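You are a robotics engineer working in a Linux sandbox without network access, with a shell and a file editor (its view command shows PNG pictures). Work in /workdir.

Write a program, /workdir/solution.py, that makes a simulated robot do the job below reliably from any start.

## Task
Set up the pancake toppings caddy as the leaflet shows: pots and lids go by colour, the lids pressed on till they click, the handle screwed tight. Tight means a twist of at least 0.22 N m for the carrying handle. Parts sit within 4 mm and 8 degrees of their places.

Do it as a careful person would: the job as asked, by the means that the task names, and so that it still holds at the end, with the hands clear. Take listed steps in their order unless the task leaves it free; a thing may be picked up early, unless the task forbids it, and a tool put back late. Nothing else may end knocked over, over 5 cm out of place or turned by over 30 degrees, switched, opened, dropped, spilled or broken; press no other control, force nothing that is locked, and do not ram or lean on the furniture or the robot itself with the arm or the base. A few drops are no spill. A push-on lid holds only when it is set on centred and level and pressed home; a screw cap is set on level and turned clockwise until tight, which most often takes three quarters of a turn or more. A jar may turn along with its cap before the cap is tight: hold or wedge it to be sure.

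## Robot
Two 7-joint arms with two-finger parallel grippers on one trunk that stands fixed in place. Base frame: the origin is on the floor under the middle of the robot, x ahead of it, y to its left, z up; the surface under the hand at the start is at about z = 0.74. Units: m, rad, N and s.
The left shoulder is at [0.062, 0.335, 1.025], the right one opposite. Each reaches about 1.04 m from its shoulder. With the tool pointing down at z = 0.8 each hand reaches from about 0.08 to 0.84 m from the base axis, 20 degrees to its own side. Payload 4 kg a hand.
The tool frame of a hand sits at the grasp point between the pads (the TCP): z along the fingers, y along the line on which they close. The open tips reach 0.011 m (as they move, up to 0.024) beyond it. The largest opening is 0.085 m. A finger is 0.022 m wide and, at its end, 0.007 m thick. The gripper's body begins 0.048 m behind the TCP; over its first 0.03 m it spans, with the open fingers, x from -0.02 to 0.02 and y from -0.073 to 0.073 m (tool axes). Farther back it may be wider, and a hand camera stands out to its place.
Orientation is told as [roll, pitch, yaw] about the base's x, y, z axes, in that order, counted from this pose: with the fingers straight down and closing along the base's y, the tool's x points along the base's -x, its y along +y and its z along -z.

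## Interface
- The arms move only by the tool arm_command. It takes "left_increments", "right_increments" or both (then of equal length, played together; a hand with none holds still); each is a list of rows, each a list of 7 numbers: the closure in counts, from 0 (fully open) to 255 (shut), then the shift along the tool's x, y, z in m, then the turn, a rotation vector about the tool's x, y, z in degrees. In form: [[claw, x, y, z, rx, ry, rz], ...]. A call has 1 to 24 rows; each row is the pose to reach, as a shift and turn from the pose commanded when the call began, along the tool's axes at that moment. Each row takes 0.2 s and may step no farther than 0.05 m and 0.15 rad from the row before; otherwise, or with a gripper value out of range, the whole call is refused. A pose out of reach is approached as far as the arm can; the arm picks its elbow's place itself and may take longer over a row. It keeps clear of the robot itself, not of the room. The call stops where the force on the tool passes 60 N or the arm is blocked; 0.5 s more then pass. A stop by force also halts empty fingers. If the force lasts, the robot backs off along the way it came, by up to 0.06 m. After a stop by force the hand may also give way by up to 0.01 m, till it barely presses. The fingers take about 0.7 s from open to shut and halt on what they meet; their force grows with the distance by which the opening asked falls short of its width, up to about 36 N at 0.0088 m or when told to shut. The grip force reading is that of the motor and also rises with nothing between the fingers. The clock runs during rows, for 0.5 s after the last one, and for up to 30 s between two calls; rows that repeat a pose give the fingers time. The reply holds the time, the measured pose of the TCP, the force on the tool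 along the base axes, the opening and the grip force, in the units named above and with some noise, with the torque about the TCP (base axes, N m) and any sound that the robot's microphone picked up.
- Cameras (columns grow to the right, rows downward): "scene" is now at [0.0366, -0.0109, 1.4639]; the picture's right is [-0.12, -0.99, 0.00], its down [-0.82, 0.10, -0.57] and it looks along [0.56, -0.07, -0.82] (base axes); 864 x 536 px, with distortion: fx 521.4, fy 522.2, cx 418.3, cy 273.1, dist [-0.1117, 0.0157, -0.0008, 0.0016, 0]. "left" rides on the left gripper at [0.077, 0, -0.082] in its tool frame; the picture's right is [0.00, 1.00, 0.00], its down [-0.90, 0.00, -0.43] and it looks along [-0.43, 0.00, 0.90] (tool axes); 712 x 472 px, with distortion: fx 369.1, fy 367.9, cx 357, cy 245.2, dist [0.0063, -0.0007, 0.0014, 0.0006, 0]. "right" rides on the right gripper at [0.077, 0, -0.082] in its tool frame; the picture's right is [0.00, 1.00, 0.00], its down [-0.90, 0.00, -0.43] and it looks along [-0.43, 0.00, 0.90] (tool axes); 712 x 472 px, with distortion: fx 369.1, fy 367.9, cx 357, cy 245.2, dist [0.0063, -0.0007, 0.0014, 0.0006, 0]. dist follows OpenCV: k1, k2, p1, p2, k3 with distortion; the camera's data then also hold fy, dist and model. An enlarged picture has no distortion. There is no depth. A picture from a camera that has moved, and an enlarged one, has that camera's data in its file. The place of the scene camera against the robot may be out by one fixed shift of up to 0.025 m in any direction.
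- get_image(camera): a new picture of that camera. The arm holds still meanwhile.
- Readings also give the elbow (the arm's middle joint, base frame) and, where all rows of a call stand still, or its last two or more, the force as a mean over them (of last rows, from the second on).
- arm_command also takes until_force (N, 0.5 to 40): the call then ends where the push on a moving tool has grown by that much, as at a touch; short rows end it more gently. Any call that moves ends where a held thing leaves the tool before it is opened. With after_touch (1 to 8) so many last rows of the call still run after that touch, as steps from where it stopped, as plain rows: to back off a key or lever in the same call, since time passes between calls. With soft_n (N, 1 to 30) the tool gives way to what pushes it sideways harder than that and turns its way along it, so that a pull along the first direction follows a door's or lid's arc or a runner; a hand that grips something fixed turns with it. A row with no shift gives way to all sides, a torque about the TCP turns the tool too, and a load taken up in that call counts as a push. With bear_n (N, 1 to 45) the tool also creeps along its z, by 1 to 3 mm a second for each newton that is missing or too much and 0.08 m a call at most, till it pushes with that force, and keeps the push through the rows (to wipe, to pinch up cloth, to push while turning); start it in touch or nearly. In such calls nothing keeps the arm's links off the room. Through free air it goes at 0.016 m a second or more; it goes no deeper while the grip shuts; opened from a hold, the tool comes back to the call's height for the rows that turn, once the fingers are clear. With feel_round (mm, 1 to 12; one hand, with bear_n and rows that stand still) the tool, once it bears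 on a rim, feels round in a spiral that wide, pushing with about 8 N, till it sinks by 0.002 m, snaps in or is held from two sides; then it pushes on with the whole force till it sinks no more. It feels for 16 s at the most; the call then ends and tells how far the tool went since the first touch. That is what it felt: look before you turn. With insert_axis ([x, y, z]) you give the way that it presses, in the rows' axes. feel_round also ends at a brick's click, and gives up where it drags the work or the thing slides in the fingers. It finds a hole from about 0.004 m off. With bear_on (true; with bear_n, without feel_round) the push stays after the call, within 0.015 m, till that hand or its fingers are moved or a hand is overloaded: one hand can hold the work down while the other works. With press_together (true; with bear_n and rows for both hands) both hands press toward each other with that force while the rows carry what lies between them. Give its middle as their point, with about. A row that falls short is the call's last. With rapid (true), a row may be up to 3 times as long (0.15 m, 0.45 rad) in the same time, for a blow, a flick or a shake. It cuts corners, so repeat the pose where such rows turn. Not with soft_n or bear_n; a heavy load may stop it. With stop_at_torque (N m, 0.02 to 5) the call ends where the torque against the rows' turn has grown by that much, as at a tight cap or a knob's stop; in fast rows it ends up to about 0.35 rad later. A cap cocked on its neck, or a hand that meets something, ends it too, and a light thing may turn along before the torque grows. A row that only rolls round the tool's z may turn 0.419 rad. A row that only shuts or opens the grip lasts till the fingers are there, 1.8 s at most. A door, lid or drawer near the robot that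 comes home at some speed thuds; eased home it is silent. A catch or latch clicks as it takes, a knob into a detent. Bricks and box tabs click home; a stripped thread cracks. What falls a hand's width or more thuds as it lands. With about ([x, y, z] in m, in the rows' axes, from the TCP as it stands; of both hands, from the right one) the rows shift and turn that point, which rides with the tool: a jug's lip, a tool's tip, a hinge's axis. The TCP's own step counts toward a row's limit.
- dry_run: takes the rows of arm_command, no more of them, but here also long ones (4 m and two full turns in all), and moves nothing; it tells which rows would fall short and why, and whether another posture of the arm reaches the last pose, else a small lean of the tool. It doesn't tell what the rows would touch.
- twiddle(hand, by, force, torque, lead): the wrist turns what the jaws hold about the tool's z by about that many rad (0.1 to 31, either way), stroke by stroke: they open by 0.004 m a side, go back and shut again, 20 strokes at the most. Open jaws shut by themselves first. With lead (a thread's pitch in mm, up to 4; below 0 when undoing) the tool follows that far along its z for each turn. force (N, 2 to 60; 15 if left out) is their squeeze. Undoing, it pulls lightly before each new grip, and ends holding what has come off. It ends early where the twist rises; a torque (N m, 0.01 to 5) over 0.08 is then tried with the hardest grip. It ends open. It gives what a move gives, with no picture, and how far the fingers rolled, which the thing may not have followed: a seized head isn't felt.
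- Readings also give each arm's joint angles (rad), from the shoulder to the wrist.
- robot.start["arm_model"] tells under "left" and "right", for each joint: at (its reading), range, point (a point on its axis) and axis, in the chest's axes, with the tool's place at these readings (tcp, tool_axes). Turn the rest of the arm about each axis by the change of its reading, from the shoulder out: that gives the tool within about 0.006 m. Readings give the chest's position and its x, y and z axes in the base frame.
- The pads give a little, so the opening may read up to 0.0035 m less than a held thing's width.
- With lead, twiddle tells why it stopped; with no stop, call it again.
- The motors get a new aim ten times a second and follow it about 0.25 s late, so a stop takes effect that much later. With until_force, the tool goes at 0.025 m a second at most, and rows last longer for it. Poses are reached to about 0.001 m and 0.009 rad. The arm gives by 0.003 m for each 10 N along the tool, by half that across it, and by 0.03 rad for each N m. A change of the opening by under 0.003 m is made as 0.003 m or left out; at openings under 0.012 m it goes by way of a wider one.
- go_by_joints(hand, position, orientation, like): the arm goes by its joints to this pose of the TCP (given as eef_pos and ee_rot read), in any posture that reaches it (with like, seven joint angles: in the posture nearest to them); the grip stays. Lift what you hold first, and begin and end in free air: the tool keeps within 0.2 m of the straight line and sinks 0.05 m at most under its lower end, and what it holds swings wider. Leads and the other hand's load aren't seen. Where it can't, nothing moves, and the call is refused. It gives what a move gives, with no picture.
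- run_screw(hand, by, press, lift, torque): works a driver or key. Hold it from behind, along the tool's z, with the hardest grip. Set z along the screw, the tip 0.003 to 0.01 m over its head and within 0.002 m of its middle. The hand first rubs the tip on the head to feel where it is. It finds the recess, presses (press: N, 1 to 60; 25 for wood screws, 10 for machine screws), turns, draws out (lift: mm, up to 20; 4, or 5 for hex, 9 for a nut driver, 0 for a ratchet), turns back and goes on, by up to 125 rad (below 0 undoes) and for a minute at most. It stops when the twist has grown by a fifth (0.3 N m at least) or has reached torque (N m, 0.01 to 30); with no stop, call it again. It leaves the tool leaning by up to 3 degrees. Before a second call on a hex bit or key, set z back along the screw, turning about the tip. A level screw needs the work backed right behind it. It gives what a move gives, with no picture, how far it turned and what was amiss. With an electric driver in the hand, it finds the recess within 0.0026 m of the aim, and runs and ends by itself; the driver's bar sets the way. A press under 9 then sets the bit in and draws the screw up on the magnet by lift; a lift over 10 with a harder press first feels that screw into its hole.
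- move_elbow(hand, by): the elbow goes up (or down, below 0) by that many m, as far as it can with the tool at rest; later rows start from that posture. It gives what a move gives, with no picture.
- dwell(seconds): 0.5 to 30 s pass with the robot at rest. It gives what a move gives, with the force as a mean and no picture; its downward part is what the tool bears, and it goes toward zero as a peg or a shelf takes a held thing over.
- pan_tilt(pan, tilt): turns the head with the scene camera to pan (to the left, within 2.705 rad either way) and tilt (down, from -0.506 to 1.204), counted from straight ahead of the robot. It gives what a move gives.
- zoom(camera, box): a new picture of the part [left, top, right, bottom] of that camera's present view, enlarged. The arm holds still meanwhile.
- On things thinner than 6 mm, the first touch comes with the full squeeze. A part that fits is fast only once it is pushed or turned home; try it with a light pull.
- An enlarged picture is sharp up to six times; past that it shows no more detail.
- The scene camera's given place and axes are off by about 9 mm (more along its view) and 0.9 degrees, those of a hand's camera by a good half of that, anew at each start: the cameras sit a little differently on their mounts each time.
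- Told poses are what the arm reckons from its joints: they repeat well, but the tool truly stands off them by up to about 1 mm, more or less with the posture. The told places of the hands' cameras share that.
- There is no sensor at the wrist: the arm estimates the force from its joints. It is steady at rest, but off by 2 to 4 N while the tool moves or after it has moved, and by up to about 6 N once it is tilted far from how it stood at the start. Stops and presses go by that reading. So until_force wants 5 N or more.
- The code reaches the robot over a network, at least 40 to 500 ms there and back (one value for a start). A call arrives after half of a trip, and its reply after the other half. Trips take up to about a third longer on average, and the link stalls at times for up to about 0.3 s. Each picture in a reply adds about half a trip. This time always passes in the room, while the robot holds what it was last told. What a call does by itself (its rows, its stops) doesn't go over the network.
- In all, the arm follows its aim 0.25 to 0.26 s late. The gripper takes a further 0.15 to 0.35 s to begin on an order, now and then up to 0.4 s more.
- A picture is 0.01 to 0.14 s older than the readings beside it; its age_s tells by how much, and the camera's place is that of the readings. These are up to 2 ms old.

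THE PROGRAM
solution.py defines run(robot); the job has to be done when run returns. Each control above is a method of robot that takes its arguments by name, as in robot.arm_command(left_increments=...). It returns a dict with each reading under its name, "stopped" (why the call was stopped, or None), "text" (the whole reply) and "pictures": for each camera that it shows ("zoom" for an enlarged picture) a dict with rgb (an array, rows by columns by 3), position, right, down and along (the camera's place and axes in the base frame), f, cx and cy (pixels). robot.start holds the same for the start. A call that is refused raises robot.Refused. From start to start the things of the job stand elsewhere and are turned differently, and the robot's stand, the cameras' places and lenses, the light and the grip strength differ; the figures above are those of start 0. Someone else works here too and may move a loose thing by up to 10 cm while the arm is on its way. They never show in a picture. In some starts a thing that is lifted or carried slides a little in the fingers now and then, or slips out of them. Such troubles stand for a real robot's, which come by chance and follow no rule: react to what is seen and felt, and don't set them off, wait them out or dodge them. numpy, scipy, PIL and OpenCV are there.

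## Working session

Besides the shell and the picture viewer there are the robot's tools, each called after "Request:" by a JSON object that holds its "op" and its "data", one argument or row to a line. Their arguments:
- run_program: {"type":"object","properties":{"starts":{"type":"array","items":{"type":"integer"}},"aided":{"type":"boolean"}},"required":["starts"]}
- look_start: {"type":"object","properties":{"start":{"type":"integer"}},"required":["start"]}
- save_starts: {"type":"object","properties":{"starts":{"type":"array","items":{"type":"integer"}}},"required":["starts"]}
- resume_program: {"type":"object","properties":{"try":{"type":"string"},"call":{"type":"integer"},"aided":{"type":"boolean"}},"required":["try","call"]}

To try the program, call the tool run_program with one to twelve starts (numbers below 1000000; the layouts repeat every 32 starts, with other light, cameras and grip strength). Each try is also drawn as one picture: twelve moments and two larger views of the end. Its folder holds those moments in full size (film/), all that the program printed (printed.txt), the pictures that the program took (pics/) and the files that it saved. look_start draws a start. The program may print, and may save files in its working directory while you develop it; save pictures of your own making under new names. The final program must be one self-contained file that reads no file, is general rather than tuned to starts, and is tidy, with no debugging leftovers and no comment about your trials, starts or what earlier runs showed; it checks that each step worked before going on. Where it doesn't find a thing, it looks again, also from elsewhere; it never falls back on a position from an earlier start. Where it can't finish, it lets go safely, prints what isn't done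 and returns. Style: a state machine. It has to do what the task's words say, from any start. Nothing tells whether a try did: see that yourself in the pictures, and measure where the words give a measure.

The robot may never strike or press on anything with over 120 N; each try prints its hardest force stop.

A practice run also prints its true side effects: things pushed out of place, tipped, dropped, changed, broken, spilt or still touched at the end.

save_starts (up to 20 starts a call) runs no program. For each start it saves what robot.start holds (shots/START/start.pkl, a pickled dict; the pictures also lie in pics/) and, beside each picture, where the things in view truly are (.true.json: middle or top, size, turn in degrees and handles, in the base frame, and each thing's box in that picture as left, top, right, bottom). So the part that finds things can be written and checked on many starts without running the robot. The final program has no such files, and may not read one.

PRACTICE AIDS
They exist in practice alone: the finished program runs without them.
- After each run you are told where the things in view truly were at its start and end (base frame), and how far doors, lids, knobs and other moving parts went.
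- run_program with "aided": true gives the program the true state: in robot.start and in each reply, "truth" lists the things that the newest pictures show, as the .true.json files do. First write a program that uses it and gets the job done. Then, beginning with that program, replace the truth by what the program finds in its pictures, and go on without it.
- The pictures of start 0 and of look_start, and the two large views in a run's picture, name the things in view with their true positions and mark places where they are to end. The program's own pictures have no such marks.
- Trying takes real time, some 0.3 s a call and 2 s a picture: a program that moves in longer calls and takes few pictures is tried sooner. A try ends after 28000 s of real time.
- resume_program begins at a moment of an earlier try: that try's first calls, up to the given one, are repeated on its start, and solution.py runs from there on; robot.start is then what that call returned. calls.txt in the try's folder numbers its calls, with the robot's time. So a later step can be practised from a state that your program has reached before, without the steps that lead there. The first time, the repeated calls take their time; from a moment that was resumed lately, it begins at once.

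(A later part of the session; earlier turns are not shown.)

```bash
cd /workdir && cat src/40_arm.py src/50_things.py
```

```text
# --------------------------------------------------------------------------------------
# The arms.
# --------------------------------------------------------------------------------------

UPPER_ARM, FOREARM = 0.421, 0.314
STRETCH_RANGE = (0.28, 0.718)
BEND_RANGE = (0.3, 1.95)
ROLL_LIMIT = 1.3
TWIST_LIMIT = 2.8
ROWS_PER_CALL = 24
TOUCH_FORCE = 7


# The distance from shoulder to wrist, and the wrist's three joint angles.
Posture = namedtuple("Posture", "stretch roll bend twist")


class Trouble(Exception):
    """A step did not work out; the message says how."""


def tool_pose(position, yaw, pitch=0.0):
    """Fingers down, then leaned; at yaw 0 the camera is on the robot's side and pitch < 0 points away."""
    return level(position, yaw) @ turn("y", pitch) @ pose(rotation=FINGERS_DOWN)


def aimed(point, yaw, pitch, distance):
    """The tool pose from which the hand's camera sees the point just over the finger tips."""
    tool = tool_pose(point, yaw, pitch)
    return tool @ pose(-HAND_CAMERA - distance * np.array([-0.35, 0, 0.937]))


def lean_of(tool):
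    return np.pi - tilt_of(tool)


def yaw_and_lean(tool):
    """Splits a tool's orientation into a turn about the vertical and a lean (rotation vector) after it."""
    rotation = Rotation.from_matrix(tool[:3, :3] @ FINGERS_DOWN)
    _, _, z, w = rotation.as_quat()
    yaw = 2 * np.arctan2(z, w)
    return yaw, (Rotation.from_euler("z", -yaw) * rotation).as_rotvec()


def between(start, end, step, angle_step):
    """The poses of a straight move in even steps, without its start."""
    change = to_step(inverse(start) @ end)
    count = int(max(length(change[:3]) / step, length(change[3:]) / angle_step) + 0.999) or 1
    return [start @ from_step(change * i / count) for i in range(1, count + 1)]


class Link:
    """Passes calls to the robot and keeps the newest readings."""

    def __init__(self, robot):
        self.robot = robot
        self.readings = dict(robot.start)

    def call(self, control, **arguments):
        try:
            reply = getattr(self.robot, control)(**arguments)
        except self.robot.Refused as refusal:
            raise Trouble(f"{control} was refused: {refusal}") from refusal
        self.readings.update(reply)
        return reply


class Arm:
    def __init__(self, link, name):
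        self.link, self.name = link, name
        self.side = 1 if name == "left" else -1
        self.camera = Camera(link.robot.start["pictures"][name], self.tool)
        self.shoulder = np.add(link.readings["chest position"], link.robot.start["arm_model"][name]["point"][1])
        self.home = tool_pose((0.34, 0.52 * self.side, 1.08), np.pi / 2 * self.side)
        self.opening = FULL_OPENING
        self.heard = ""
        self.view = None

    def reading(self, what):
        return np.array(self.link.readings[f"{self.name}_{what}"])

    @property
    def tool(self):
        turned = Rotation.from_euler("xyz", self.reading("ee_rot")).as_matrix()
        return pose(self.reading("eef_pos"), turned @ FINGERS_DOWN)

    @property
    def gap(self):
        return float(self.reading("finger_gap"))

    @property
    def hand(self):
        return hand_model(round(self.gap * 1000))

    def solids(self):
        """The hand and the arm's two long links, as they stand."""
        joints = [self.shoulder, self.reading("elbow"), moved(self.tool, WRIST)]
        ball = rounded_block(0.06, 0.06, 0.12, 0.06)[::5] - (0, 0, 0.06)
        return ([solid.at(self.tool) for solid in self.hand.solids]
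                + [Solid(np.vstack([ball + near, ball + far])) for near, far in zip(joints, joints[1:])])

    def grips(self, width):
        """Whether the fingers are shut on something of about that width."""
        return abs(self.gap - width) < 0.0045 and self.reading("grip_force") > 8

    def posture(self, tool):
        """The posture in which the arm reaches the pose with its elbow up."""
        reach = moved(tool, WRIST) - self.shoulder
        stretch = length(reach)
        cosine = (FOREARM ** 2 + stretch ** 2 - UPPER_ARM ** 2) / (2 * FOREARM * stretch)
        slope = np.arcsin(reach[2] / stretch) - np.arccos(np.clip(cosine, -1, 1))
        along, aside, up = (turn("y", slope) @ turn("z", -bearing(reach)) @ tool)[:3, :3]
        return Posture(stretch, np.arctan2(aside[2], -up[2]), np.arccos(np.clip(along[2], -1, 1)),
                       self.side * np.arctan2(-along[1], along[0]))

    def strain(self, tool):
        """How awkward the pose is; infinite if it is out of reach."""
        stretch, roll, bend, twist = self.posture(tool)
        if not (STRETCH_RANGE[0] < stretch < STRETCH_RANGE[1] and BEND_RANGE[0] < bend < BEND_RANGE[1]
                and abs(roll) < ROLL_LIMIT and abs(twist) < TWIST_LIMIT and lean_of(tool) < 1.1):
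            return np.inf
        return (3 * lean_of(tool) + max(-tool[2, 0], 0) + 0.05 * abs(twist) + ramp(abs(twist), 2.2, TWIST_LIMIT)
                + 0.7 * ramp(stretch, 0.68, STRETCH_RANGE[1]) + 0.7 * ramp(stretch, 0.38, STRETCH_RANGE[0]))

    def can_follow(self, way):
        """Whether the joints stay within their ranges through the poses."""
        _, rolls, bends, twists = np.transpose([self.posture(tool) for tool in way])
        twists = np.unwrap(np.r_[self.reading("joint angles")[6], twists])
        return (abs(twists[-1]) < np.pi and bends.max() < BEND_RANGE[1] + 0.05 and abs(rolls).max() < ROLL_LIMIT + 0.25
                and max(tool[2, 3] for tool in way) < 1.2)

    def in_reach(self, tool):
        """The pose, shifted level toward or away from the shoulder as far as the arm's length demands."""
        reach = moved(tool, WRIST) - self.shoulder
        stretch = np.clip(length(reach), STRETCH_RANGE[0] - 0.01, STRETCH_RANGE[1] + 0.006)
        flat = np.sqrt(max(stretch ** 2 - reach[2] ** 2, 0))
        return shift(*reach[:2] * (flat / length(reach[:2]) - 1)) @ tool

    def command(self, poses, **options):
        """One call, with a row for each pose; returns why it was stopped, or None."""
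        claw = float(np.clip(round(255 * (1 - self.opening / FULL_OPENING)), 0, 255))
        back = inverse(self.tool)
        steps = [to_step(back @ target) for target in poses]
        rows = [[claw, *step[:3].tolist(), *np.degrees(step[3:]).tolist()] for step in steps]
        reply = self.link.call("arm_command", **{f"{self.name}_increments": rows}, **options)
        self.heard += reply["text"].partition("heard:")[2]
        return reply["stopped"]

    def follow(self, path, step=0.045, angle_step=0.14, **options):
        """Goes through the poses; returns why it was stopped, or None."""
        path = list(path)
        while path:
            poses, last = [], self.tool
            while path and len(poses) < ROWS_PER_CALL:
                steps = between(last, path[0], step, angle_step)
                if len(poses) + len(steps) <= ROWS_PER_CALL:
                    last = path.pop(0)
                poses += steps[:ROWS_PER_CALL - len(poses)]
            stopped = self.command(poses, **options)
            if stopped:
                return stopped
            miss = to_step(inverse(self.tool) @ poses[-1])
            if length(miss[:3]) > 0.015 or length(miss[3:]) > 0.1:
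                return "the arm fell short"
        return None

    def move(self, path, **options):
        stopped = self.follow(path, **options)
        if stopped:
            raise Trouble(f"{self.name} arm: {stopped}")

    def feel(self, *path):
        """Goes slowly through the poses; returns whether a touch stopped it."""
        stopped = self.follow(path, step=0.005, until_force=TOUCH_FORCE)
        if stopped and "as much as was asked" not in stopped:
            raise Trouble(f"{self.name} arm: {stopped}")
        return bool(stopped)

    def lean(self, depth, until=lambda: True):
        """Presses down by aiming lower, `depth` at a time, then eases off; returns how far the tool really sank."""
        first, aimed_lower = self.tool[2, 3], 0.0
        while aimed_lower == 0 or not until() and aimed_lower < 0.06:
            if self.command([shift(z=-depth) @ self.tool] * 2):
                return first - self.tool[2, 3]
            aimed_lower += depth
        sunk = first - self.tool[2, 3]
        self.command([shift(z=(aimed_lower - sunk) * share) @ self.tool for share in (0.5, 1)])
        return sunk

    def settle(self, target, tolerance=0.0005):
        """Trims the pose by the readings."""
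        for _ in range(4):
            error = to_step(inverse(self.tool) @ target)
            if length(error[:3]) < tolerance and length(error[3:]) < 10 * tolerance:
                return
            self.move([target], step=0.01, angle_step=0.05)

    def set_opening(self, opening):
        self.opening = opening
        self.command([self.tool] * 2)

    def rise(self, height):
        self.move([self.in_reach(shift(z=height * share) @ self.tool) for share in (0.1, 0.3, 0.6, 1)], step=0.03)

    def is_contorted(self):
        """Whether the joints have left the elbow-up posture that the plans count on."""
        roll, bend = self.reading("joint angles")[4:6]
        return bend < 0 or abs(roll) > 2

    def unfold(self):
        """Goes home by the joints, so that the arm works elbow up whatever posture it was in."""
        self.link.call("go_by_joints", hand=self.name, position=place_of(self.home).tolist(),
                       orientation=[0, 0, self.side * np.pi / 2], like=[-0.6, 0.1, 0, 1.65, 0, 1.4, 2.15])

    def look(self):
        picture = self.link.call("get_image", camera=self.name)["pictures"][self.name]
        self.view = View(picture, self.camera, self.tool, self.hand.fingers.at(self.tool))
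        return self.view

    def look_at_hand(self):
        """A new picture in the tool's frame."""
        return self.look().of_carrier().behind(self.hand.fingers.solids)


# --------------------------------------------------------------------------------------
# The things on the table: where they are, how they are held and where they belong.
# --------------------------------------------------------------------------------------

# `tool` is the tool's pose on the part; `slack` is how much wider the fingers open to get there.
# Only a `final` grip may put the part in its seat.
Grip = namedtuple("Grip", "tool width slack cost final")

DECK_HEIGHT = 0.0445
POT_HEIGHT = 0.031
FLOOR_HEIGHT = 0.014
HANDLE_LYING = shift(-0.032, 0, 0.0111) @ turn("y", np.radians(82.5))


def grips_from_above(width, floor, pitches, yaws=(0,), offsets=(0,), slacks=(0.012,), rolls=(0,), final_pitch=30):
    """Grips whose lowest finger tip ends at the height `floor`, at `offsets` along the pads from the part's middle."""
    grips = []
    for pitch, yaw, offset, slack, roll in itertools.product(
            np.radians(pitches), np.radians(yaws), offsets, slacks, np.radians(rolls)):
        height = floor + FINGER_HALF_WIDTH * abs(np.sin(pitch)) + width / 2 * abs(np.sin(roll))
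        tips = level((0, 0, height), yaw) @ turn("x", roll) @ tool_pose((offset, 0, 0), 0, pitch)
        grips.append(Grip(tips @ shift(z=-finger_reach(width)), width, slack, 100 * max(0.012 - slack, 0),
                          abs(pitch) <= np.radians(final_pitch) and not roll))
    return grips


def handle_grips():
    """Along its axis for screwing; aslant on the head, or across the barrel, for when it lies."""
    def aslant(height, width, pitches, cost):
        tools = [tool_pose((0, 0, height), 0, side * pitch) for pitch in np.radians(pitches) for side in (1, -1)]
        return [Grip(tool @ shift(z=0.007 - finger_reach(width)), width, 0.012, cost, False) for tool in tools]

    return (grips_from_above(0.036, 0.046, [0]) + aslant(0.0545, 0.036, (30, 42, 55, 68, 82, 100, 118), 0)
            + aslant(0.008, 0.022, (62, 82, 100, 118), 1))


class Place(namedtuple("Place", "holder seat")):
    """A pose on the holder, or in the base frame if there is none."""

    @property
    def where(self):
        return self.holder.where @ self.seat if self.holder else self.seat


class Thing:
    """`rests` are its ways of lying on the table; `enough` is the support at which it counts as seen."""

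    def __init__(self, name, model, rests=(np.eye(4),), enough=0.6):
        self.name, self.model, self.rests, self.enough = name, model, rests, enough
        self.place = None

    @property
    def where(self):
        return self.place.where if self.place else None

    @property
    def holder(self):
        return self.place.holder if self.place else None

    @property
    def middle(self):
        return moved(self.where, self.model.middle)

    def shows_in(self, fit):
        return fit.support >= self.enough and fit.matched >= 15

    def stances(self):
        """The poses at the origin of the table in which it is searched for."""
        return [shift(z=TABLE) @ turned @ rest for rest in self.rests
                for turned in turns(10)[:36 if tilt_of(rest) else int(np.ceil(36 / len(self.model.alike)))]]


class Part(Thing):
    """A thing that goes into one of its `seats` on the cooler, at that `step` of the leaflet.

    It is free when `entry` above the seat, and has gone in when it stops less than `play` above it.
    """

    def __init__(self, step, name, model, grips, seats, entry, play, **looks):
        super().__init__(name, model, **looks)
        self.step, self.grips, self.seats, self.entry, self.play = step, grips, seats, entry, play
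        self.done = False


def caddy_parts():
    """The parts in the leaflet's order."""
    leans = (0, 12, -12, 24, -24, 36, -36)
    bays = [shift(x, 0, FLOOR_HEIGHT) for x in BAYS]
    pack_grips = grips_from_above(0.054, 0.004, (0, 15, -15, 30, -30, 45, -45), [90], (0.033, -0.033), (0.012, 0.006),
                                  (0, 6, -6))
    deck_grips = grips_from_above(0.028, 0.0155, leans[:5], range(0, 360, 36))
    spoon_grips = grips_from_above(0.011, 0.061, leans[:3], (0, 180), slacks=(0.018,))
    parts = [Part(2, "ice pack", ICE_PACK, pack_grips, bays, 0.022, 0.0028) for _ in bays]
    parts.append(Part(3, "deck", DECK, deck_grips, [shift(z=DECK_HEIGHT) @ way for way in turns(180)], 0.052, 0.0035))
    parts.append(Part(4, "handle", HANDLE, handle_grips(), [shift(z=DECK_HEIGHT + 0.029)], 0.024, 0.0075,
                      rests=(np.eye(4), HANDLE_LYING), enough=0.45))
    parts += [Part(5, f"{colour} pot", POTS[colour], grips_from_above(0.052, 0.033, leans),
                   [shift(*HOLES[colour], POT_HEIGHT)], 0.036, 0.008, enough=0.5) for colour in CORNERS]
    parts += [Part(6, f"{colour} lid", LIDS[colour], grips_from_above(0.019, 0.0115, leans, final_pitch=12),
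                   [shift(*HOLES[colour], POT_HEIGHT + 0.045)], 0.022, 0.006) for colour in CORNERS]
    sockets = [shift(*socket, FLOOR_HEIGHT) for socket in SOCKETS.values()]
    return parts + [Part(7, "spoon", SPOON, spoon_grips, sockets, 0.068, 0.015, enough=0.45) for _ in sockets]


def solids_of(things):
    return [solid for thing in things for solid in thing.model.at(thing.where)]


class Table:
    """What is known of the things on the table."""

    def __init__(self):
        self.leaflet = Thing("leaflet", LEAFLET)
        self.cooler = Thing("cooler", COOLER, enough=0.4)
        self.rack = Thing("spoon rack", RACK, enough=0.66)
        self.parts = caddy_parts()
        self.things = [self.leaflet, self.cooler, self.rack] + self.parts
        self.deck = self.parts[2]
        loose = [self.leaflet, self.deck, self.rack, self.cooler]
        self.loose = loose + [part for step in (2, 6, 4, 5) for part in self.parts if part.step == step]
        for spoon, hole in zip(self.parts[-4:], RACK_HOLES):
            spoon.place = Place(self.rack, hole)

    @property
    def search_order(self):
        """The things that stand on the table, plain ones first so that they are not taken for the others."""
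        return [thing for thing in self.loose + self.parts[-4:] if not thing.holder]

    def known(self):
        return [thing for thing in self.things if thing.place and (thing.holder or thing).place]

    def landmarks(self):
        """The things whose outlines are sharp enough to calibrate a camera by."""
        return [part for part in self.parts if part.place and part.model not in (HANDLE, SPOON)]

    def solids(self, *leave_out):
        return solids_of(thing for thing in self.known() if thing not in leave_out) + SURROUNDINGS

    def marker(self, thing):
        """The thing to look at to learn where this one is."""
        thing = thing.holder or thing
        return self.deck if thing is self.cooler and self.deck.done else thing

    def put(self, thing, where):
        """Notes a measured pose; what the thing is fixed to goes along."""
        if thing.holder:
            thing, where = thing.holder, where @ inverse(thing.place.seat)
        thing.place = Place(None, where)

    def seat_deck(self, where):
        """From now on the cooler's frame is that of the deck, with its coloured rings."""
        self.deck.place = Place(self.cooler, shift(z=DECK_HEIGHT))
        self.put(self.deck, where)

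    def vacant(self, part, holder, seats):
        taken = [other.place.seat for other in self.parts
                 if other is not part and other.model is part.model and other.holder is holder]
        return [Place(holder, seat) for seat in seats if all(apart(seat, other) > 0.01 for other in taken)]

    def free_spots(self, part):
        """Points of bare table for setting the part down, the roomiest first."""
        solids = self.solids(part)
        grid = [np.array([x, y, TABLE]) for x in np.arange(0.36, 0.66, 0.03) for y in np.arange(-0.36, 0.37, 0.04)
                if abs(y) + part.model.radius < 0.42]
        enough = part.model.radius + 0.06

        def room(spot):
            return min(solid.distance(np.array([spot + (0, 0, 0.007)]), enough) for solid in solids)

        spots = []
        for gap, spot in sorted(((room(spot), spot) for spot in grid),
                                key=lambda item: 0.08 * length(item[1][:2] - (0.48, 0)) - item[0]):
            if gap > part.model.radius + 0.015 and all(length(spot - other) > 0.15 for other in spots):
                spots.append(spot)
        return spots[:4]

    def fit(self, thing, views, where, spread):
        """Fits the thing, at rest within about `spread` of the pose, to the views."""
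        lying = tilt_of(where) > 0.5
        freedom = (spread, spread, 0.003 * lying, 0.1 * lying, 0.1 * lying, spread / thing.model.radius)
        screens = self.solids(thing)
        views = [view.behind(screens) for view in views]
        return Fit(thing.model, where, freedom).vote(views, spread).refine(views, max(spread / 6, 0.002 + 0.004 * lying))

    def confirm(self, thing, views, spread=0.008):
        """Measures the thing anew if it still is about where it was."""
        fit = self.fit(thing, views, thing.where, spread)
        if thing.shows_in(fit):
            self.put(thing, fit.where)
        return thing.shows_in(fit)

    def candidates(self, thing, views, around=(0.62, 0.0), radius=0.68):
        """Fits at the likeliest places of the thing in the views, the best first."""
        others = [other for other in self.known() if thing not in (other, other.holder) and other is not thing.holder]
        rivals = solids_of(other for other in others if other is self.leaflet
                           or thing.model.colour in [outline.colour for outline in other.model.outlines])
        stances = [stance @ thing.place.seat if thing.holder else stance for stance in thing.stances()]
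        guesses = [guess for view in views
                   for guess in search(view.behind(rivals), thing.model.patches, stances, np.array(around[:2]), radius, 5)]
        least = max(0.12, 0.55 * max(score for score, _ in guesses))
        fits = [(score, self.fit(thing, views, where, min(thing.model.radius / 4, 0.035)))
                for score, where in guesses if score > least]
        return [fit for score, fit in sorted(fits, key=lambda item: -item[0] - 2 * item[1].support)
                if clearance(moved(fit.where, thing.model.skin) + (0, 0, 0.004), solids_of(others), 0) > -0.006]

    def put_best(self, thing, view):
        """Takes the likeliest place in the view as a first guess."""
        thing.place = None
        for fit in self.candidates(thing, [view])[:1]:
            self.put(thing, fit.where)

    def seek(self, thing, views, around, radius):
        """Searches the views near a point; returns whether the thing was found."""
        fits = [fit for fit in self.candidates(thing, views, around, radius) if thing.shows_in(fit)]
        if fits:
            self.put(thing, fits[0].where)
        return bool(fits)


class Head:
    """The scene camera."""

    def __init__(self, link, arms):
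        self.link, self.arms = link, arms
        picture = link.robot.start["pictures"]["scene"]
        self.camera = Camera(picture, told_frame(picture))
        self.wide = None

    def view_of(self, picture):
        return View(picture, self.camera, told_frame(picture), [solid for arm in self.arms for solid in arm.solids()])

    def face(self, pan):
        self.link.call("pan_tilt", pan=pan, tilt=0.95)

    def look(self):
        self.wide = self.view_of(self.link.call("get_image", camera="scene")["pictures"]["scene"])
        return self.wide

    def zoom(self, point, radius):
        """An enlarged view of what lies within the radius of a point."""
        half = self.wide.size / 2 * np.clip(2.4 * radius * self.wide.scale(pose(point)) / self.wide.size[1], 0.2, 1)
        middle = np.clip(self.wide.project(point), half, self.wide.size - half)
        box = [int(edge) for edge in (*(middle - half), *(middle + half))]
        return self.view_of(self.link.call("zoom", camera="scene", box=box)["pictures"]["zoom"])


def align(camera, sightings, reach):
    """Moves the camera's mount, and the fits as far as they are free, onto the edges in each fit's views."""
    for reach in narrowing(reach):
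        for fit, views in sightings:
            fit.retrace(views, reach)
        adjust([fit for fit, _ in sightings], reach, camera)


def calibrate_hand(arm, views, table):
    """Finds the camera's mount from the fingers and from the parallax of things; returns the things it measured."""
    fingers = Fit(arm.hand.fingers, np.eye(4), (0.0003, 0.0003, 0.0004, 0, 0, 0.002), np.eye(4))
    sightings = {arm: (fingers, [view.of_carrier() for view in views])}
    align(arm.camera, sightings.values(), 0.012)
    for thing in table.landmarks():
        showing = [view for view in views if view.shows(view.project(thing.middle), 30)]
        nearest = sorted(showing, key=lambda view: length(view.project(thing.middle) - view.centre))[:1]
        for found in table.candidates(thing, nearest, thing.middle, 0.06)[:1] if len(showing) > 1 else []:
            sightings[thing] = (Fit(thing.model, found.where, (0.02, 0.02, 0.0005, 0, 0, 0.1)),
                                [view.behind(table.solids(thing)) for view in showing])
    align(arm.camera, sightings.values(), 0.008)
    measured = [thing for thing, (fit, _) in sightings.items() if thing is not arm and thing.shows_in(fit)]
    if fingers.support < 0.5 or sum(sightings[thing][0].matched for thing in measured) < 200:
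        raise Trouble(f"the {arm.name} camera's pictures do not agree")
    for thing in measured:
        table.put(thing, sightings[thing][0].where)
    return measured


def calibrate_head(view, table, seen):
    """Finds the camera's mount from things that the hands have measured since the view showed them as `seen`."""
    sightings = []
    for thing, where in seen.items():
        fit, views = Fit(thing.model, thing.where, (0.0005, 0.0005, 0, 0, 0, 0.005)), [view.behind(table.solids(thing))]
        where = min((where @ way for way in thing.model.alike), key=lambda where: length(where - thing.where))
        fit.traces = [(view, trace(view, fit.outlines, where @ inverse(fit.offset), 0.002))]
        sightings.append((fit, views))
    adjust([fit for fit, _ in sightings], 0.06, view.camera)
    align(view.camera, sightings, 0.004)
    if sum(thing.shows_in(fit) for thing, (fit, _) in zip(seen, sightings)) < 3:
        raise Trouble("the head's picture does not agree with the hands'")
```

```bash
cd /workdir && cat src/60_planning.py
```

```text
# --------------------------------------------------------------------------------------
# Planning: which hand takes a part how, where it sets it down, and by which way it goes.
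# --------------------------------------------------------------------------------------

ROOM = 0.012
REGRIP_COST = 4.0
TRAVEL_STEP = 0.025
HEADROOM = 0.018
CARRYING_HEIGHT, TRAVELLING_HEIGHT = 0.028, 0.065

# The grip is taken on the part turned by `way`, one of its alike turns; the move is `final` if it ends in a seat.
Plan = namedtuple("Plan", "cost arm grip way goal final")


def room_for(arm, grip, tool, solids):
    """How clear the open hand stays on its way down to the tool pose."""
    skin = hand_model(round((grip.width + grip.slack) * 1000)).skin
    room = ROOM
    for height in (0, 0.015, 0.035, 0.06, 0.09):
        if room > 0.001:
            room = clearance(moved(arm.in_reach(shift(z=height) @ tool), skin), solids, room)
    return room


def easiest_hold(arm, grip, part, place, solids):
    """The alike turn of the part at the place for which the grip, and a rise from it, come easiest: (cost, turn)."""
    rise = shift(z=part.entry if place.holder else 0.025)
    tools = [place.where @ way @ grip.tool for way in part.model.alike]
    strains = [max(arm.strain(tool), arm.strain(rise @ tool)) for tool in tools]
    best = (np.inf, np.eye(4))
    for index in np.argsort(strains):
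        if strains[index] >= best[0]:
            break
        room = room_for(arm, grip, tools[index], solids)
        eye, middle = moved(rise @ tools[index], HAND_CAMERA), moved(rise @ place.where, [part.model.middle])
        blind = any(solid.hides(eye, middle, 0.012)[0] for solid in solids if solid.high[2] > middle[0, 2] + 0.02)
        cost = strains[index] + 3 * (1 - room / ROOM) ** 2 + blind
        if room > 0.001 and cost < best[0]:
            best = (cost, part.model.alike[index])
    return best


def resting_places(table, part):
    """Where the part may be set down to take it with another grip or the other hand."""
    if part.model is SPOON:
        return table.vacant(part, table.rack, RACK_HOLES) + table.vacant(part, table.cooler, part.seats)
    return [Place(None, level(spot, yaw) @ rest) for spot in table.free_spots(part) for rest in part.rests
            for yaw in ([0] if part.model.round and not tilt_of(rest) else np.radians([0, 120, 240]))]


def plan_transfer(table, arms, part, held=None, set_down=False):
    """The first move on the cheapest way into a seat, or None.

    `held` is the (arm, grip) that has the part now; with `set_down` it is to be set down and taken anew first.
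    """
    options = [(arm, grip) for arm in arms for grip in part.grips] + ([held] if held else [])
    solids = table.solids(part)

    def holds(place):
        return place, [easiest_hold(arm, grip, part, place, solids) for arm, grip in options]

    def cheapest(origin, targets):
        plans = [Plan(pick + put + grip.cost + to_go, arm, grip, way, place._replace(seat=place.seat @ turned), not to_go)
                 for (place, target), to_go in targets
                 for (arm, grip), (pick, way), (put, turned) in zip(options, origin, target) if grip.final or to_go]
        return min(plans, key=lambda plan: plan.cost, default=Plan(np.inf, *[None] * 5))

    start = [(0 if option is held else np.inf, np.eye(4)) for option in options] if held else holds(part.place)[1]
    finals = [(holds(seat), 0) for seat in table.vacant(part, table.cooler, part.seats)]
    regrips = []
    if set_down or cheapest(start, finals).cost > REGRIP_COST + 2:
        rests = [holds(place) for place in resting_places(table, part)]
        for _ in range(2):
            regrips = [(rest, REGRIP_COST + cheapest(rest[1], finals + regrips).cost) for rest in rests]
    plan = cheapest(start, regrips if set_down else finals + regrips)
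    return plan if plan.cost < np.inf else None


class Relief:
    """The height of what stands on the table, on a grid."""

    CELL = 0.003
    CORNER = np.array([0.0, -0.9])

    def __init__(self, solids):
        heights = np.full((400, 600), TABLE, np.float32)
        for solid in solids:
            footprint = np.zeros(heights.shape, np.uint8)
            cv2.fillConvexPoly(footprint, cv2.convexHull(np.int32(self.cells(solid.points)[:, ::-1].copy())), 1)
            cells = np.argwhere(footprint)
            roofs = solid.planes[solid.planes[:, 2] > 0.3]
            tops = -((cells * self.CELL + self.CORNER) @ roofs[:, :2].T + roofs[:, 3]) / roofs[:, 2]
            np.maximum.at(heights, tuple(cells.T), tops.min(1, initial=solid.high[2]))
        self.grown = {margin: cv2.dilate(heights, cv2.getStructuringElement(cv2.MORPH_ELLIPSE, (2 * margin // 3 + 1,) * 2))
                      for margin in (3, 15, 36)}

    def cells(self, points):
        return np.round((points[:, :2] - self.CORNER) / self.CELL).astype(int)

    def under(self, points, margin_mm):
        """The greatest height within the margin of each point."""
        return self.grown[margin_mm][tuple(np.clip(self.cells(points), 0, (399, 599)).T)]


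def curves(start, goal):
    """Lines over the table from place to place: the straight one, then bows to either side."""
    chord = goal[:2] - start[:2]
    aside = np.array([-chord[1], chord[0]]) / (length(chord) + 1e-9)
    share = np.linspace(0, 1, 40)[:, None]
    for along, bow in [(0.5, 0)] + list(itertools.product((0.2, 0.6, 1.0, 1.3), (0.1, -0.1, 0.22, -0.22, 0.36, -0.36))):
        line = start[:2] + 2 * share * (1 - share) * (along * chord + bow * aside) + share ** 2 * chord
        low, high = np.min([start[:2], goal[:2], (0.31, -0.58)], 0), np.max([start[:2], goal[:2], (0.85, 0.50)], 0)
        if np.all((line > low - 0.001) & (line < high + 0.001)):
            yield line


def sweeps(start, goal, line):
    """Poses along the line in fine steps, for each way round in which the tool can turn."""
    (first_yaw, first_lean), (last_yaw, last_lean) = yaw_and_lean(start), yaw_and_lean(goal)
    run = np.r_[0, np.cumsum(np.linalg.norm(np.diff(line, axis=0), axis=1) + 1e-9)]
    short = wrapped(last_yaw - first_yaw)
    for swing in (short, short - np.copysign(2 * np.pi, short)):
        count = 2 + int(max(run[-1] / TRAVEL_STEP, (abs(swing) + length(last_lean - first_lean)) / 0.13))
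        yield [level((*(np.interp(share * run[-1], run, column) for column in line.T),
                      start[2, 3] * (1 - share) + goal[2, 3] * share), first_yaw + swing * share)
               @ from_step(np.r_[0, 0, 0, first_lean * (1 - share) + last_lean * share]) @ pose(rotation=FINGERS_DOWN)
               for share in np.linspace(0, 1, count)]


def over_the_top(arm, way, body, relief, floor):
    """The way, raised wherever the body (tool frame) would come too near to things or to the table."""
    steps = np.arange(len(way))
    slack = 0.03 * np.maximum(abs(steps - steps[:, None]) - 1, 0)
    for _ in range(2):
        way, needed = [arm.in_reach(tool) for tool in way], []
        for step, tool in enumerate(way):
            points = moved(tool, body)
            ground = relief.under(points, 15 if 1 < step < len(way) - 2 else 3)
            needed.append(tool[2, 3] + max((np.maximum(ground + HEADROOM, TABLE + floor) - points[:, 2]).max(), 0))
        way = [shift(z=height - tool[2, 3]) @ tool for tool, height in zip(way, (needed - slack).max(1))]
    return way


def route(arm, goal, hand, load, solids):
    """A clear way to the goal. A load (points in the tool frame) goes low and over bare table as far as it can."""
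    start, relief, body = arm.tool, Relief(solids), np.vstack([hand, load])
    best, least = None, np.inf
    for line in curves(place_of(start), place_of(goal)):
        for way in sweeps(start, goal, line):
            if len(load):
                way[1:-1] = [shift(z=TABLE - moved(tool, body)[:, 2].min()) @ tool for tool in way[1:-1]]
            way = over_the_top(arm, way, body, relief, CARRYING_HEIGHT if len(load) else TRAVELLING_HEIGHT)
            if not arm.can_follow(way):
                continue
            if not len(load):
                return way + [goal]
            loads = [moved(tool, load) for tool in way]
            risk = sum(0.3 + 25 * (points[:, 2].min() - TABLE) + 1.5 * (relief.under(points, 36).max() > TABLE + 0.002)
                       + 3 * ramp(points[:, 0].mean(), 0.38, 0.30) for points in loads)
            if risk < least:
                best, least = way + [goal], risk
    if best is None:
        raise Trouble(f"no clear way for the {arm.name} hand")
    return best


def viewpoints(arm, point, distance, used, solids, margin):
    """Tool poses with a clear view of the point: easy ones first, and those least like the `used` ones."""
    def novelty(tool, other):
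        baseline = length(moved(tool, HAND_CAMERA) - moved(other, HAND_CAMERA)) / distance
        return min(baseline, 0.7) * 4 + min(length(to_step(inverse(other) @ tool)[3:]), 1.6)

    def cost(tool):
        swing = abs(arm.posture(tool).twist - arm.reading("joint angles")[6])
        return arm.strain(tool) + 0.1 * swing - min((novelty(tool, other) for other in used), default=0)

    tools = [aimed(point, yaw, pitch, distance) for yaw in np.radians(np.arange(0, 360, 20))
             for pitch in (0.35, 0.15, -0.05, -0.25, -0.5, -0.75)]
    screens = [solid for solid in solids if solid.distance(np.array([point]), 0.01) > 0.005]
    for tool in sorted((tool for tool in tools if arm.strain(tool) < np.inf), key=cost):
        if (clearance(moved(tool, arm.hand.skin), solids, margin) >= margin
                and not any(screen.hides(moved(tool, HAND_CAMERA), np.array([point]))[0] for screen in screens)):
            yield tool
```

```bash
cd /workdir && cat src/70_job.py; cat dev/debug.py dev/build.sh dev/edit.py
```

```text
# --------------------------------------------------------------------------------------
# The job.
# --------------------------------------------------------------------------------------

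HOVER = 0.07
SQUEEZE = 0.009
LEAD_IN = 0.004
MOVED_AT_MOST = 0.14
TIGHT_TORQUE = 0.33
THREAD_PITCH_MM = 1.25
PRESS_LIMIT = 52
TROUBLES_PER_PART = 7


class State(enum.Enum):
    """Each state names the method of `Job` that works it and returns the next state."""

    CALIBRATE = "calibrate"
    SURVEY = "survey"
    CHOOSE = "choose"
    APPROACH = "approach"
    GRASP = "grasp"
    CARRY = "carry"
    INSERT = "insert"
    SCREW = "screw"
    PRESS = "press"
    RELEASE = "release"
    INSPECT = "inspect"
    RECOVER = "recover"
    GIVE_UP = "give_up"
    END = None


class Job:
    def __init__(self, robot):
        self.link = Link(robot)
        self.arms = [Arm(self.link, name) for name in ("left", "right")]
        self.head = Head(self.link, self.arms)
        self.table = Table()
        self.calibrated = False
        self.part = None        # the part being worked on
        self.plan = None        # its present move
        self.held = None        # its pose in the tool frame while it is in the hand
        self.taken = None       # that pose as it was when the fingers shut
        self.portrait = None
        self.troubles = Counter()

    def run(self):
        state = State.CALIBRATE
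        while state is not State.END:
            try:
                state = getattr(self, state.value)()
            except Trouble as trouble:
                print(f"{self.part.name if self.part else state.value}: {trouble}")
                self.troubles[self.part] += 1
                if state is State.GIVE_UP:
                    break
                state = State.RECOVER if self.troubles[self.part] < TROUBLES_PER_PART else State.GIVE_UP
        missing = [part.name for part in self.table.parts if not part.done]
        print("Not done: " + ", ".join(missing) if missing else "The caddy is set up.")

    # ---- States ----

    def calibrate(self):
        """Learns how each camera really sits on its mount, from things on the table."""
        table = self.table
        for arm in self.arms:
            arm.unfold()
        self.head.face(0)
        wide = self.head.look()
        for thing in table.search_order:
            table.put_best(thing, wide)
        seen, measured = {thing: thing.where for thing in table.landmarks()}, []
        if not seen:
            raise Trouble("nothing is in sight")
        for arm in self.arms:
            target = min(seen, key=lambda part: length(part.middle[:2] - (0.5, 0.28 * arm.side)) - part.model.radius)
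            measured += calibrate_hand(arm, self.views_of(arm, target.middle, (0.34, 0.32, 0.29, 0.27, 0.26), 0.06), table)
        calibrate_head(wide, table, {thing: seen[thing] for thing in measured})
        self.calibrated = True
        return State.SURVEY

    def survey(self):
        """Finds everything that is not in the caddy yet."""
        self.park()
        wide = self.head.look()
        for thing in map(self.table.marker, self.table.search_order):
            if not (thing.place and self.table.confirm(thing, [wide], 0.04) and thing.model.radius > 0.06):
                self.locate(thing, wide)
        return State.CHOOSE

    def choose(self):
        """Takes up the easiest part of the leaflet's next step."""
        table = self.table
        waiting = [part for part in table.parts if not part.done]
        if not waiting:
            return State.INSPECT
        self.part = waiting[0]
        self.review()
        step = sorted((part for part in waiting if part.step == waiting[0].step), key=lambda part: part.middle[0])
        plans = ((part, plan_transfer(table, self.arms, part)) for part in step)
        self.part, self.plan = next(((part, plan) for part, plan in plans if plan), (self.part, None))
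        if not self.plan:
            raise Trouble("no grip gets it to its place")
        if self.plan.goal.holder and table.marker(self.plan.goal.holder) is table.cooler:
            self.sight(self.plan.arm, table.cooler)
        return State.APPROACH

    def approach(self):
        """Hovers over the part and measures it; plans anew if it is not where it was thought to be."""
        table, part = self.table, self.part
        if tilt_of(part.where) > 0.5:
            self.sight(self.plan.arm, part)
            self.replan()
        for _ in range(4):
            arm, grip, planned = self.plan.arm, self.plan.grip, part.where
            arm.opening = grip.width + grip.slack
            self.go(arm, arm.in_reach(shift(z=HOVER) @ self.grip_pose()))
            self.measure(table.marker(part), [arm.look()])
            if apart(part.where, planned) < 0.008 and room_for(arm, grip, self.grip_pose(), table.solids(part)) > 0.001:
                return State.GRASP
            self.replan()
        raise Trouble("it does not stay in one place")

    def grasp(self):
        table, part, arm, grip = self.table, self.part, self.plan.arm, self.plan.grip
        tool, marker, from_above = self.grip_pose(), table.marker(part), arm.view
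        arm.move([arm.in_reach(shift(z=HOVER - 0.01) @ tool)])
        if arm.feel(arm.in_reach(shift(z=0.03) @ tool), tool):
            raise Trouble("the fingers touched something on the way down")
        arm.settle(tool)
        if not table.confirm(marker, [arm.look()], 0.004):
            raise Trouble("it is no longer between the fingers")
        table.confirm(marker, [from_above, arm.view], 0.002)
        arm.set_opening(grip.width - SQUEEZE)
        if not arm.grips(grip.width):
            raise Trouble(f"the fingers shut to {arm.gap * 1000:.0f} mm")
        # The pads centre the part and square it up; only its place along them is taken from the pictures.
        along, _, depth = place_of(inverse(arm.tool) @ self.grip_pose())
        self.held = self.taken = shift(along, 0, depth) @ inverse(grip.tool)
        self.portrait = Portrait(arm.look_at_hand(), part.model.at(self.held))
        arm.rise(part.entry if part.holder else 0.025)
        return State.CARRY

    def carry(self):
        """Brings the part over its goal and lines it up there."""
        part, arm, goal = self.part, self.plan.arm, self.plan.goal
        part.place = None
        self.go(arm, self.goal_pose(self.entry()))
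        for _ in range(3):
            aim = self.goal_pose(self.entry())
            self.measure_hold()
            if goal.holder:
                self.measure_holder(arm.view.behind(part.model.at(arm.tool @ self.held)))
            self.go(arm, self.goal_pose(self.entry()))
            if apart(aim, self.goal_pose(self.entry())) < 0.002:
                break
        arm.settle(self.goal_pose(self.entry()))
        return State.INSERT

    def insert(self):
        """Lowers the part by feel; the height at which it stops tells whether it went in."""
        part, arm, seated = self.part, self.plan.arm, self.plan.goal.holder is not None
        for feeling_round in (True, True, False):
            if not arm.feel(shift(z=-self.height() - 0.014) @ arm.tool):
                raise Trouble("it met nothing at its place")
            sunk = arm.lean(0.006 if seated else 0.004)
            if self.height() > part.play:
                self.measure_hold()
            self.check_hold()
            if self.height() < (part.play if seated else 0.012):
                if self.plan.final and part.model is HANDLE:
                    return State.SCREW
                return State.PRESS if self.plan.final and part.model in LIDS.values() else State.RELEASE
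            if seated and sunk < 0.005 and feeling_round:
                arm.command([arm.tool] * 2, bear_n=8, feel_round=3, insert_axis=(-arm.tool[2, :3]).tolist())
        raise Trouble(f"it stopped {self.height() * 1000:.0f} mm above its place")

    def screw(self):
        """Turns the handle down the post till the twist reaches the tight torque."""
        arm = self.plan.arm
        self.square_up()
        self.part.place, self.held = self.plan.goal, None
        for _ in range(4):
            reply = self.link.call("twiddle", hand=arm.name, by=25, force=20, torque=TIGHT_TORQUE, lead=THREAD_PITCH_MM)
            if "torque asked for" in (reply["stopped"] or ""):
                return State.RELEASE
        raise Trouble("it does not get tight")

    def press(self):
        """Presses the lid harder and harder till it clicks."""
        arm = self.plan.arm
        self.square_up()
        arm.heard = ""
        arm.lean(0.004, until=lambda: "snap" in arm.heard or arm.reading("ft_force")[2] > PRESS_LIMIT)
        if "snap" not in arm.heard:
            raise Trouble("it did not click")
        return State.RELEASE

    def release(self):
        """Lets go and rises; the pack and the deck, which can sit askew, are looked at as well."""
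        table, part, arm, goal = self.table, self.part, self.plan.arm, self.plan.goal
        arm.set_opening(max(arm.gap, self.plan.grip.width + min(self.plan.grip.slack, 0.010)))
        part.place, self.held = goal, None
        arm.rise(HOVER)
        if self.plan.final and part.model in (ICE_PACK, DECK):
            table.confirm(table.cooler, [arm.look()], 0.004) if part.model is ICE_PACK else arm.look()
            fit = table.fit(part, [arm.view], goal.where, 0.008)
            if not part.shows_in(fit):
                part.place = None
                raise Trouble("it is not in its place")
            if apart(fit.where, goal.where) > (0.003 if part.model is ICE_PACK else 0.01):
                part.place = Place(table.cooler, inverse(table.cooler.where) @ fit.where)
                raise Trouble("it sits askew")
            if part is table.deck:
                table.seat_deck(fit.where)
        part.done = self.plan.final
        return State.CHOOSE

    def inspect(self):
        """With the hands clear, looks once more at what shows of the finished caddy."""
        self.park()
        return State.END

    def recover(self):
        """Gets clear after a trouble; goes on with the part if it is still in the hand, else looks for it."""
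        if not self.calibrated:
            return State.CALIBRATE
        if not self.plan:
            return State.SURVEY
        part, arm = self.part, self.plan.arm
        if self.held is not None and arm.grips(self.plan.grip.width):
            arm.rise(np.clip(self.entry() - self.height(), 0.01, 0.08))
            part.place = None
            self.replan(set_down=self.troubles[part] % 2 == 0)
            return State.CARRY
        self.held = None
        if arm.tool[2, 3] < TABLE + 0.16:
            arm.set_opening(min(max(arm.gap + 0.008, self.plan.grip.width + self.plan.grip.slack), FULL_OPENING))
            arm.rise(HOVER)
        self.plan = None
        if not part.place or not part.holder:
            part.place = None
        return State.SURVEY

    def give_up(self):
        """Sets down what is in the hand and gets the hands clear."""
        if self.held is not None:
            arm = self.plan.arm
            with contextlib.suppress(Trouble):
                arm.rise(0.05)
                self.replan(set_down=True)
                self.go(arm, self.goal_pose(self.entry()))
            arm.feel(shift(z=TABLE + 0.02 - arm.tool[2, 3]) @ arm.tool)
            arm.set_opening(self.plan.grip.width + self.plan.grip.slack)
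            self.held = None
            arm.rise(HOVER)
        self.park()
        return State.END

    # ---- The present move ----

    def replan(self, set_down=False):
        held = None if self.held is None else (self.plan.arm, self.plan.grip._replace(tool=inverse(self.held)))
        plan = plan_transfer(self.table, self.arms, self.part, held, set_down)
        if not plan:
            raise Trouble("no grip gets it to its place")
        self.plan = plan

    def entry(self):
        return self.part.entry if self.plan.goal.holder else 0.02

    def grip_pose(self):
        return self.part.where @ self.plan.way @ self.plan.grip.tool

    def goal_pose(self, height):
        """The tool's pose with the held part that high above its goal."""
        return shift(z=height) @ self.plan.goal.where @ inverse(self.held)

    def height(self):
        return (self.plan.arm.tool @ self.held - self.plan.goal.where)[2, 3]

    def check_hold(self):
        if not self.plan.arm.grips(self.plan.grip.width):
            raise Trouble("it slipped out of the fingers")

    def measure_hold(self):
        """Follows the part if it has slid or swung between the pads since it was last seen there."""
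        self.check_hold()
        slide = self.portrait.follow(self.plan.arm.look_at_hand(), spins=self.part.model in (DECK, SPOON))
        if slide is not None:
            self.held = slide @ self.held

    def square_up(self):
        """If the part has slid in the fingers, takes it anew where it stands on its seat's lead-in."""
        arm, width = self.plan.arm, self.plan.grip.width
        if self.held is not self.taken:
            arm.set_opening(width + 0.008)
            self.held = self.taken
            arm.move([self.goal_pose(LEAD_IN)], step=0.005, angle_step=0.05)
            arm.set_opening(width - SQUEEZE)
            self.check_hold()

    def measure_holder(self, view):
        """Measures what the part is to go into, past the part; by the head if the part hides too much."""
        table = self.table
        marker = table.marker(self.plan.goal.holder)
        if self.part is not table.deck and table.confirm(marker, [view], 0.004):
            return
        carried = self.part.model.at(self.plan.arm.tool @ self.held)
        fit = table.fit(marker, [self.head.zoom(marker.middle, marker.model.radius).behind(carried)], marker.where, 0.004)
        if fit.in_sight > 30 and not marker.shows_in(fit):
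            raise Trouble(f"the {marker.name} is not where it was")

    # ---- Moving and looking ----

    def go(self, arm, goal):
        """Moves the hand, with what it holds, by a clear way; the other hand goes home first."""
        self.park(but=arm)
        self.travel(arm, goal)

    def travel(self, arm, goal):
        hand = hand_model(round(1000 * max(arm.gap, arm.opening))).skin
        change = to_step(inverse(arm.tool) @ goal)
        if length(change[:3]) < 0.012 and length(change[3:]) < 0.12:
            arm.move([goal])
        elif self.held is not None and arm is self.plan.arm:
            arm.move(route(arm, goal, hand, moved(self.held, self.part.model.skin), self.table.solids()), step=0.03)
        else:
            arm.move(route(arm, goal, hand, np.zeros((0, 3)), self.table.solids()))

    def park(self, but=None):
        for arm in self.arms:
            if arm is not but and apart(arm.tool, arm.home) > 0.03:
                self.travel(arm, arm.home)
            if arm is not but and arm.is_contorted():
                arm.unfold()

    def views_of(self, arm, point, distances, margin=0.025):
        """Pictures of a point by the hand's camera, from as many sides as there are distances."""
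        views, used = [], []
        for distance in distances:
            tools = (tool for farther in (0, 0.04, 0.09)
                     for tool in viewpoints(arm, point, distance + farther, used, self.table.solids(), margin))
            tool = next(tools, None)
            if tool is None:
                raise Trouble(f"the {arm.name} hand finds no place to look from")
            self.go(arm, tool)
            used.append(tool)
            views.append(arm.look())
        return views

    def measure(self, thing, views):
        """Measures the thing in the views; searches them if someone has moved it."""
        if not (self.table.confirm(thing, views, min(thing.model.radius / 4, 0.02))
                or self.table.seek(thing, views, thing.middle, MOVED_AT_MOST)):
            raise Trouble(f"the {thing.name} is not where it was")

    def sight(self, arm, thing):
        """Measures the thing closely, from two sides."""
        views = self.views_of(arm, thing.middle, [0.15 + 0.7 * thing.model.radius] * 2)
        if not (tilt_of(thing.where) > 0.5 and self.table.seek(thing, views, thing.middle, 0.04)):
            self.measure(thing, views)

    def locate(self, thing, wide):
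        """Searches the whole table: in the head's picture, then with the hands' cameras."""
        table = self.table
        if not thing.holder:
            thing.place = None
        guesses = [moved(fit.where, thing.model.middle) for fit in table.candidates(thing, [wide])[:3]]
        for guess in guesses:
            if table.seek(thing, [self.head.zoom(guess, thing.model.radius + 0.04)], guess, 0.04):
                return
        for spot in guesses + [np.array([x, y, TABLE]) for x in (0.75, 0.45) for y in (0.3, 0.05, -0.2, -0.45)]:
            arm = self.arms[int(spot[1] < 0)]
            with contextlib.suppress(Trouble):
                if table.seek(thing, self.views_of(arm, spot, (0.3, 0.3), margin=0.05), spot, 0.2):
                    return
        raise Trouble(f"the {thing.name} is nowhere to be seen")

    def review(self):
        """Glances over the table and follows the loose things that someone has moved."""
        table, wide = self.table, self.head.look()
        for thing in table.search_order:
            if thing.place and not thing.holder and table.marker(thing) is thing:
                fit = table.fit(thing, [wide], thing.where, 0.008)
                if fit.in_sight > 20 and fit.support < 0.6 * thing.enough:
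                    table.seek(thing, [self.head.zoom(thing.middle, MOVED_AT_MOST + thing.model.radius)],
                               thing.middle, MOVED_AT_MOST)


def run(robot):
    Job(robot).run()


# ---- development hooks ----
import pickle, time, traceback
np.set_printoptions(precision=4, suppress=True, linewidth=200)
_LOG = open("log.txt", "w", buffering=1); _REC = open("replies.pkl", "wb"); _G = {"n": 0, "truth": {}, "job": None}
_NAMES = {"cooler": "marble cooler", "deck": "caddy deck", "ice pack": "ice pack", "spoon": "topping spoon", "red pot": "cranberry pot",
          "green pot": "chives pot", "yellow pot": "apple sauce pot", "blue pot": "sour cream pot", **{c + " lid": c + " pot lid" for c in CORNERS}}
def log(*a): print("%d|%.0f" % (_G["n"], _G["job"].link.readings["clock"] if _G["job"] else 0), *a, file=_LOG)
def mm(x): return "(" + " ".join("%.1f" % (v * 1000) for v in x) + ")"
def delta(a, b): return mm(place_of(b) - place_of(a)) + "%.1fd" % np.degrees(length(to_step(inverse(a) @ b)[3:]))
def terr(thing, where):
    ts = _G["truth"].get(_NAMES.get(thing.name))
    if not ts or tilt_of(where) > 0.3: return ""
    t = min(ts, key=lambda t: length(np.array(t["centre"][:2]) - where[:2, 3]))
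    return "T" + mm(np.r_[where[:2, 3] - t["centre"][:2], where[2, 3] - t["foot_top_z"][0]]) + ("" if thing.model.round else "%.1fd" % (np.degrees(wrapped(2 * (bearing(where[:2, 0]) - np.radians(t["yaw"])))) / 2))
def _strip(r): return {**r, "pictures": {k: {a: b for a, b in p.items() if a != "rgb"} for k, p in (r.get("pictures") or {}).items()}}
_call = Link.call
def _logged_call(self, control, **k):
    _G["n"] += 1
    try: r = _call(self, control, **k)
    except Trouble:
        pickle.dump((control, k, None), _REC); raise
    pickle.dump((control, k, _strip(r)), _REC); _REC.flush()
    if r.get("pictures") and r.get("truth"):
        _G["truth"] = {}
        for t in r["truth"]: _G["truth"].setdefault(t["name"], []).append(t)
    heard = r["text"].partition("heard:")[2].strip()[:60]
    st = r.get("stopped")
    if control == "twiddle": log("   twiddle", r.get("fingers rolled"), r.get("strokes"), st, r[k["hand"] + "_eef_pos"], r[k["hand"] + "_wrist_torque"])
    elif st or heard or "feel_round" in k: log("   ", control, "STOP" if st else "", "touch" if st and "as much as was asked" in st else st or "", heard, r["text"].partition("first touch:")[2][:32].replace("\n", " ") + r["text"][:0] if "feel_round" in k else "")
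    return r
Link.call = _logged_call
def _wrap(cls, name, after):
    f = getattr(cls, name)
    def g(self, *a, **k):
        r = f(self, *a, **k); after(self, r, *a, **k); return r
    setattr(cls, name, g)
_fit = Table.fit
def _logged_fit(self, thing, views, where, spread):
    f = _fit(self, thing, views, where, spread)
    import sys
    who = sys._getframe(1).f_code.co_name
    if who in ("confirm", "release", "measure_holder", "inspect") or who == "review" and f.support < 0.6 * thing.enough and f.in_sight > 20:
        log("  fit", who[:4], thing.name, "%.2f/%d" % (f.support, f.in_sight), delta(where, f.where), terr(thing, f.where))
    return f
Table.fit = _logged_fit
def _cands(self, r, thing, views, around=None, radius=None):
    import sys
    if sys._getframe(2).f_code.co_name != "calibrate_hand": log("  cand", thing.name, radius, *["%.2f/%d@%s%s" % (f.support, f.in_sight, mm(f.where[:2, 3]), terr(thing, f.where) if i == 0 else "") for i, f in enumerate(r[:3])])
_wrap(Table, "candidates", _cands)
def _mount(camera): return "[" + " ".join("%.2f" % (v * 1000) for v in to_step(camera.mount)) + "]"
_ch = calibrate_hand
def calibrate_hand(arm, views, table):
    r = _ch(arm, views, table); log("  calib True", _mount(arm.camera), *[t.name + terr(t, t.where) for t in r]); return r
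_chd = calibrate_head
def calibrate_head(view, table, seen):
    _chd(view, table, seen); log("  calib True", _mount(view.camera))
def _state(name):
    f = getattr(Job, name)
    def g(self):
        _G["job"] = self; t0 = time.process_time(); p = self.plan
        extra = ""
        if name == "approach":
            t = self.grip_pose(); extra = "%s cost %.1f w%.0f yaw %.0f lean %.0f final %s from %s to %s" % (p.arm.name, p.cost, p.grip.width * 1000, np.degrees(wrapped(yaw_and_lean(t)[0])), np.degrees(lean_of(t)), p.final, mm(self.part.middle), mm(place_of(p.goal.where)))
        if name in ("carry",): extra = "held " + delta(inverse(p.grip.tool), self.held) + " gap %.1f" % (p.arm.gap * 1000)
        if name in ("release", "screw", "press") and self.held is not None: extra = "at " + delta(p.goal.where, p.arm.tool @ self.held) + " F%s" % p.arm.reading("ft_force")
        log(name.upper(), self.part.name if self.part else "", extra)
        try: return f(self)
        except Trouble as e:
            log("TROUBLE", e); raise
        finally:
            if time.process_time() - t0 > 8: log("  cpu %.0f" % (time.process_time() - t0))
    setattr(Job, name, g)
for _s in State:
    if _s.value: _state(_s.value)
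_mh = Job.measure_hold
def _logged_mh(self):
    h = self.held; _mh(self)
    if h is not self.held: log("  SLID", delta(h, self.held))
    log("  hold", terr(self.part, self.plan.arm.tool @ self.held))
Job.measure_hold = _logged_mh
_wrap(Arm, "lean", lambda self, r, *a, **k: log("  lean sank %.1f" % (r * 1000), "h %.1f" % (_G["job"].height() * 1000) if _G["job"].held is not None else ""))
_run = run
def run(robot):
    pickle.dump(_strip(robot.start), _REC)
    try: _run(robot)
    except Exception:
        log("CRASH", traceback.format_exc()); raise
    log("END")
#!/bin/bash
# build.sh [extra files...]  -> solution.py
cd /workdir; cat src/*.py "$@" > solution.py; python3 -c "import ast;ast.parse(open('/workdir/solution.py').read())"
def sub(path, old, new, count=1):
    p='/workdir/src/'+path; s=open(p).read()
    assert s.count(old)>=1, (path, old)
    assert count!=1 or s.count(old)==1, ('many', path, old)
    open(p,'w').write(s.replace(old,new))
def between(path, start, end, new):
    p='/workdir/src/'+path; s=open(p).read(); a=s.index(start); b=s.index(end,a+1) if end else len(s)
    open(p,'w').write(s[:a]+new+s[b:])
```

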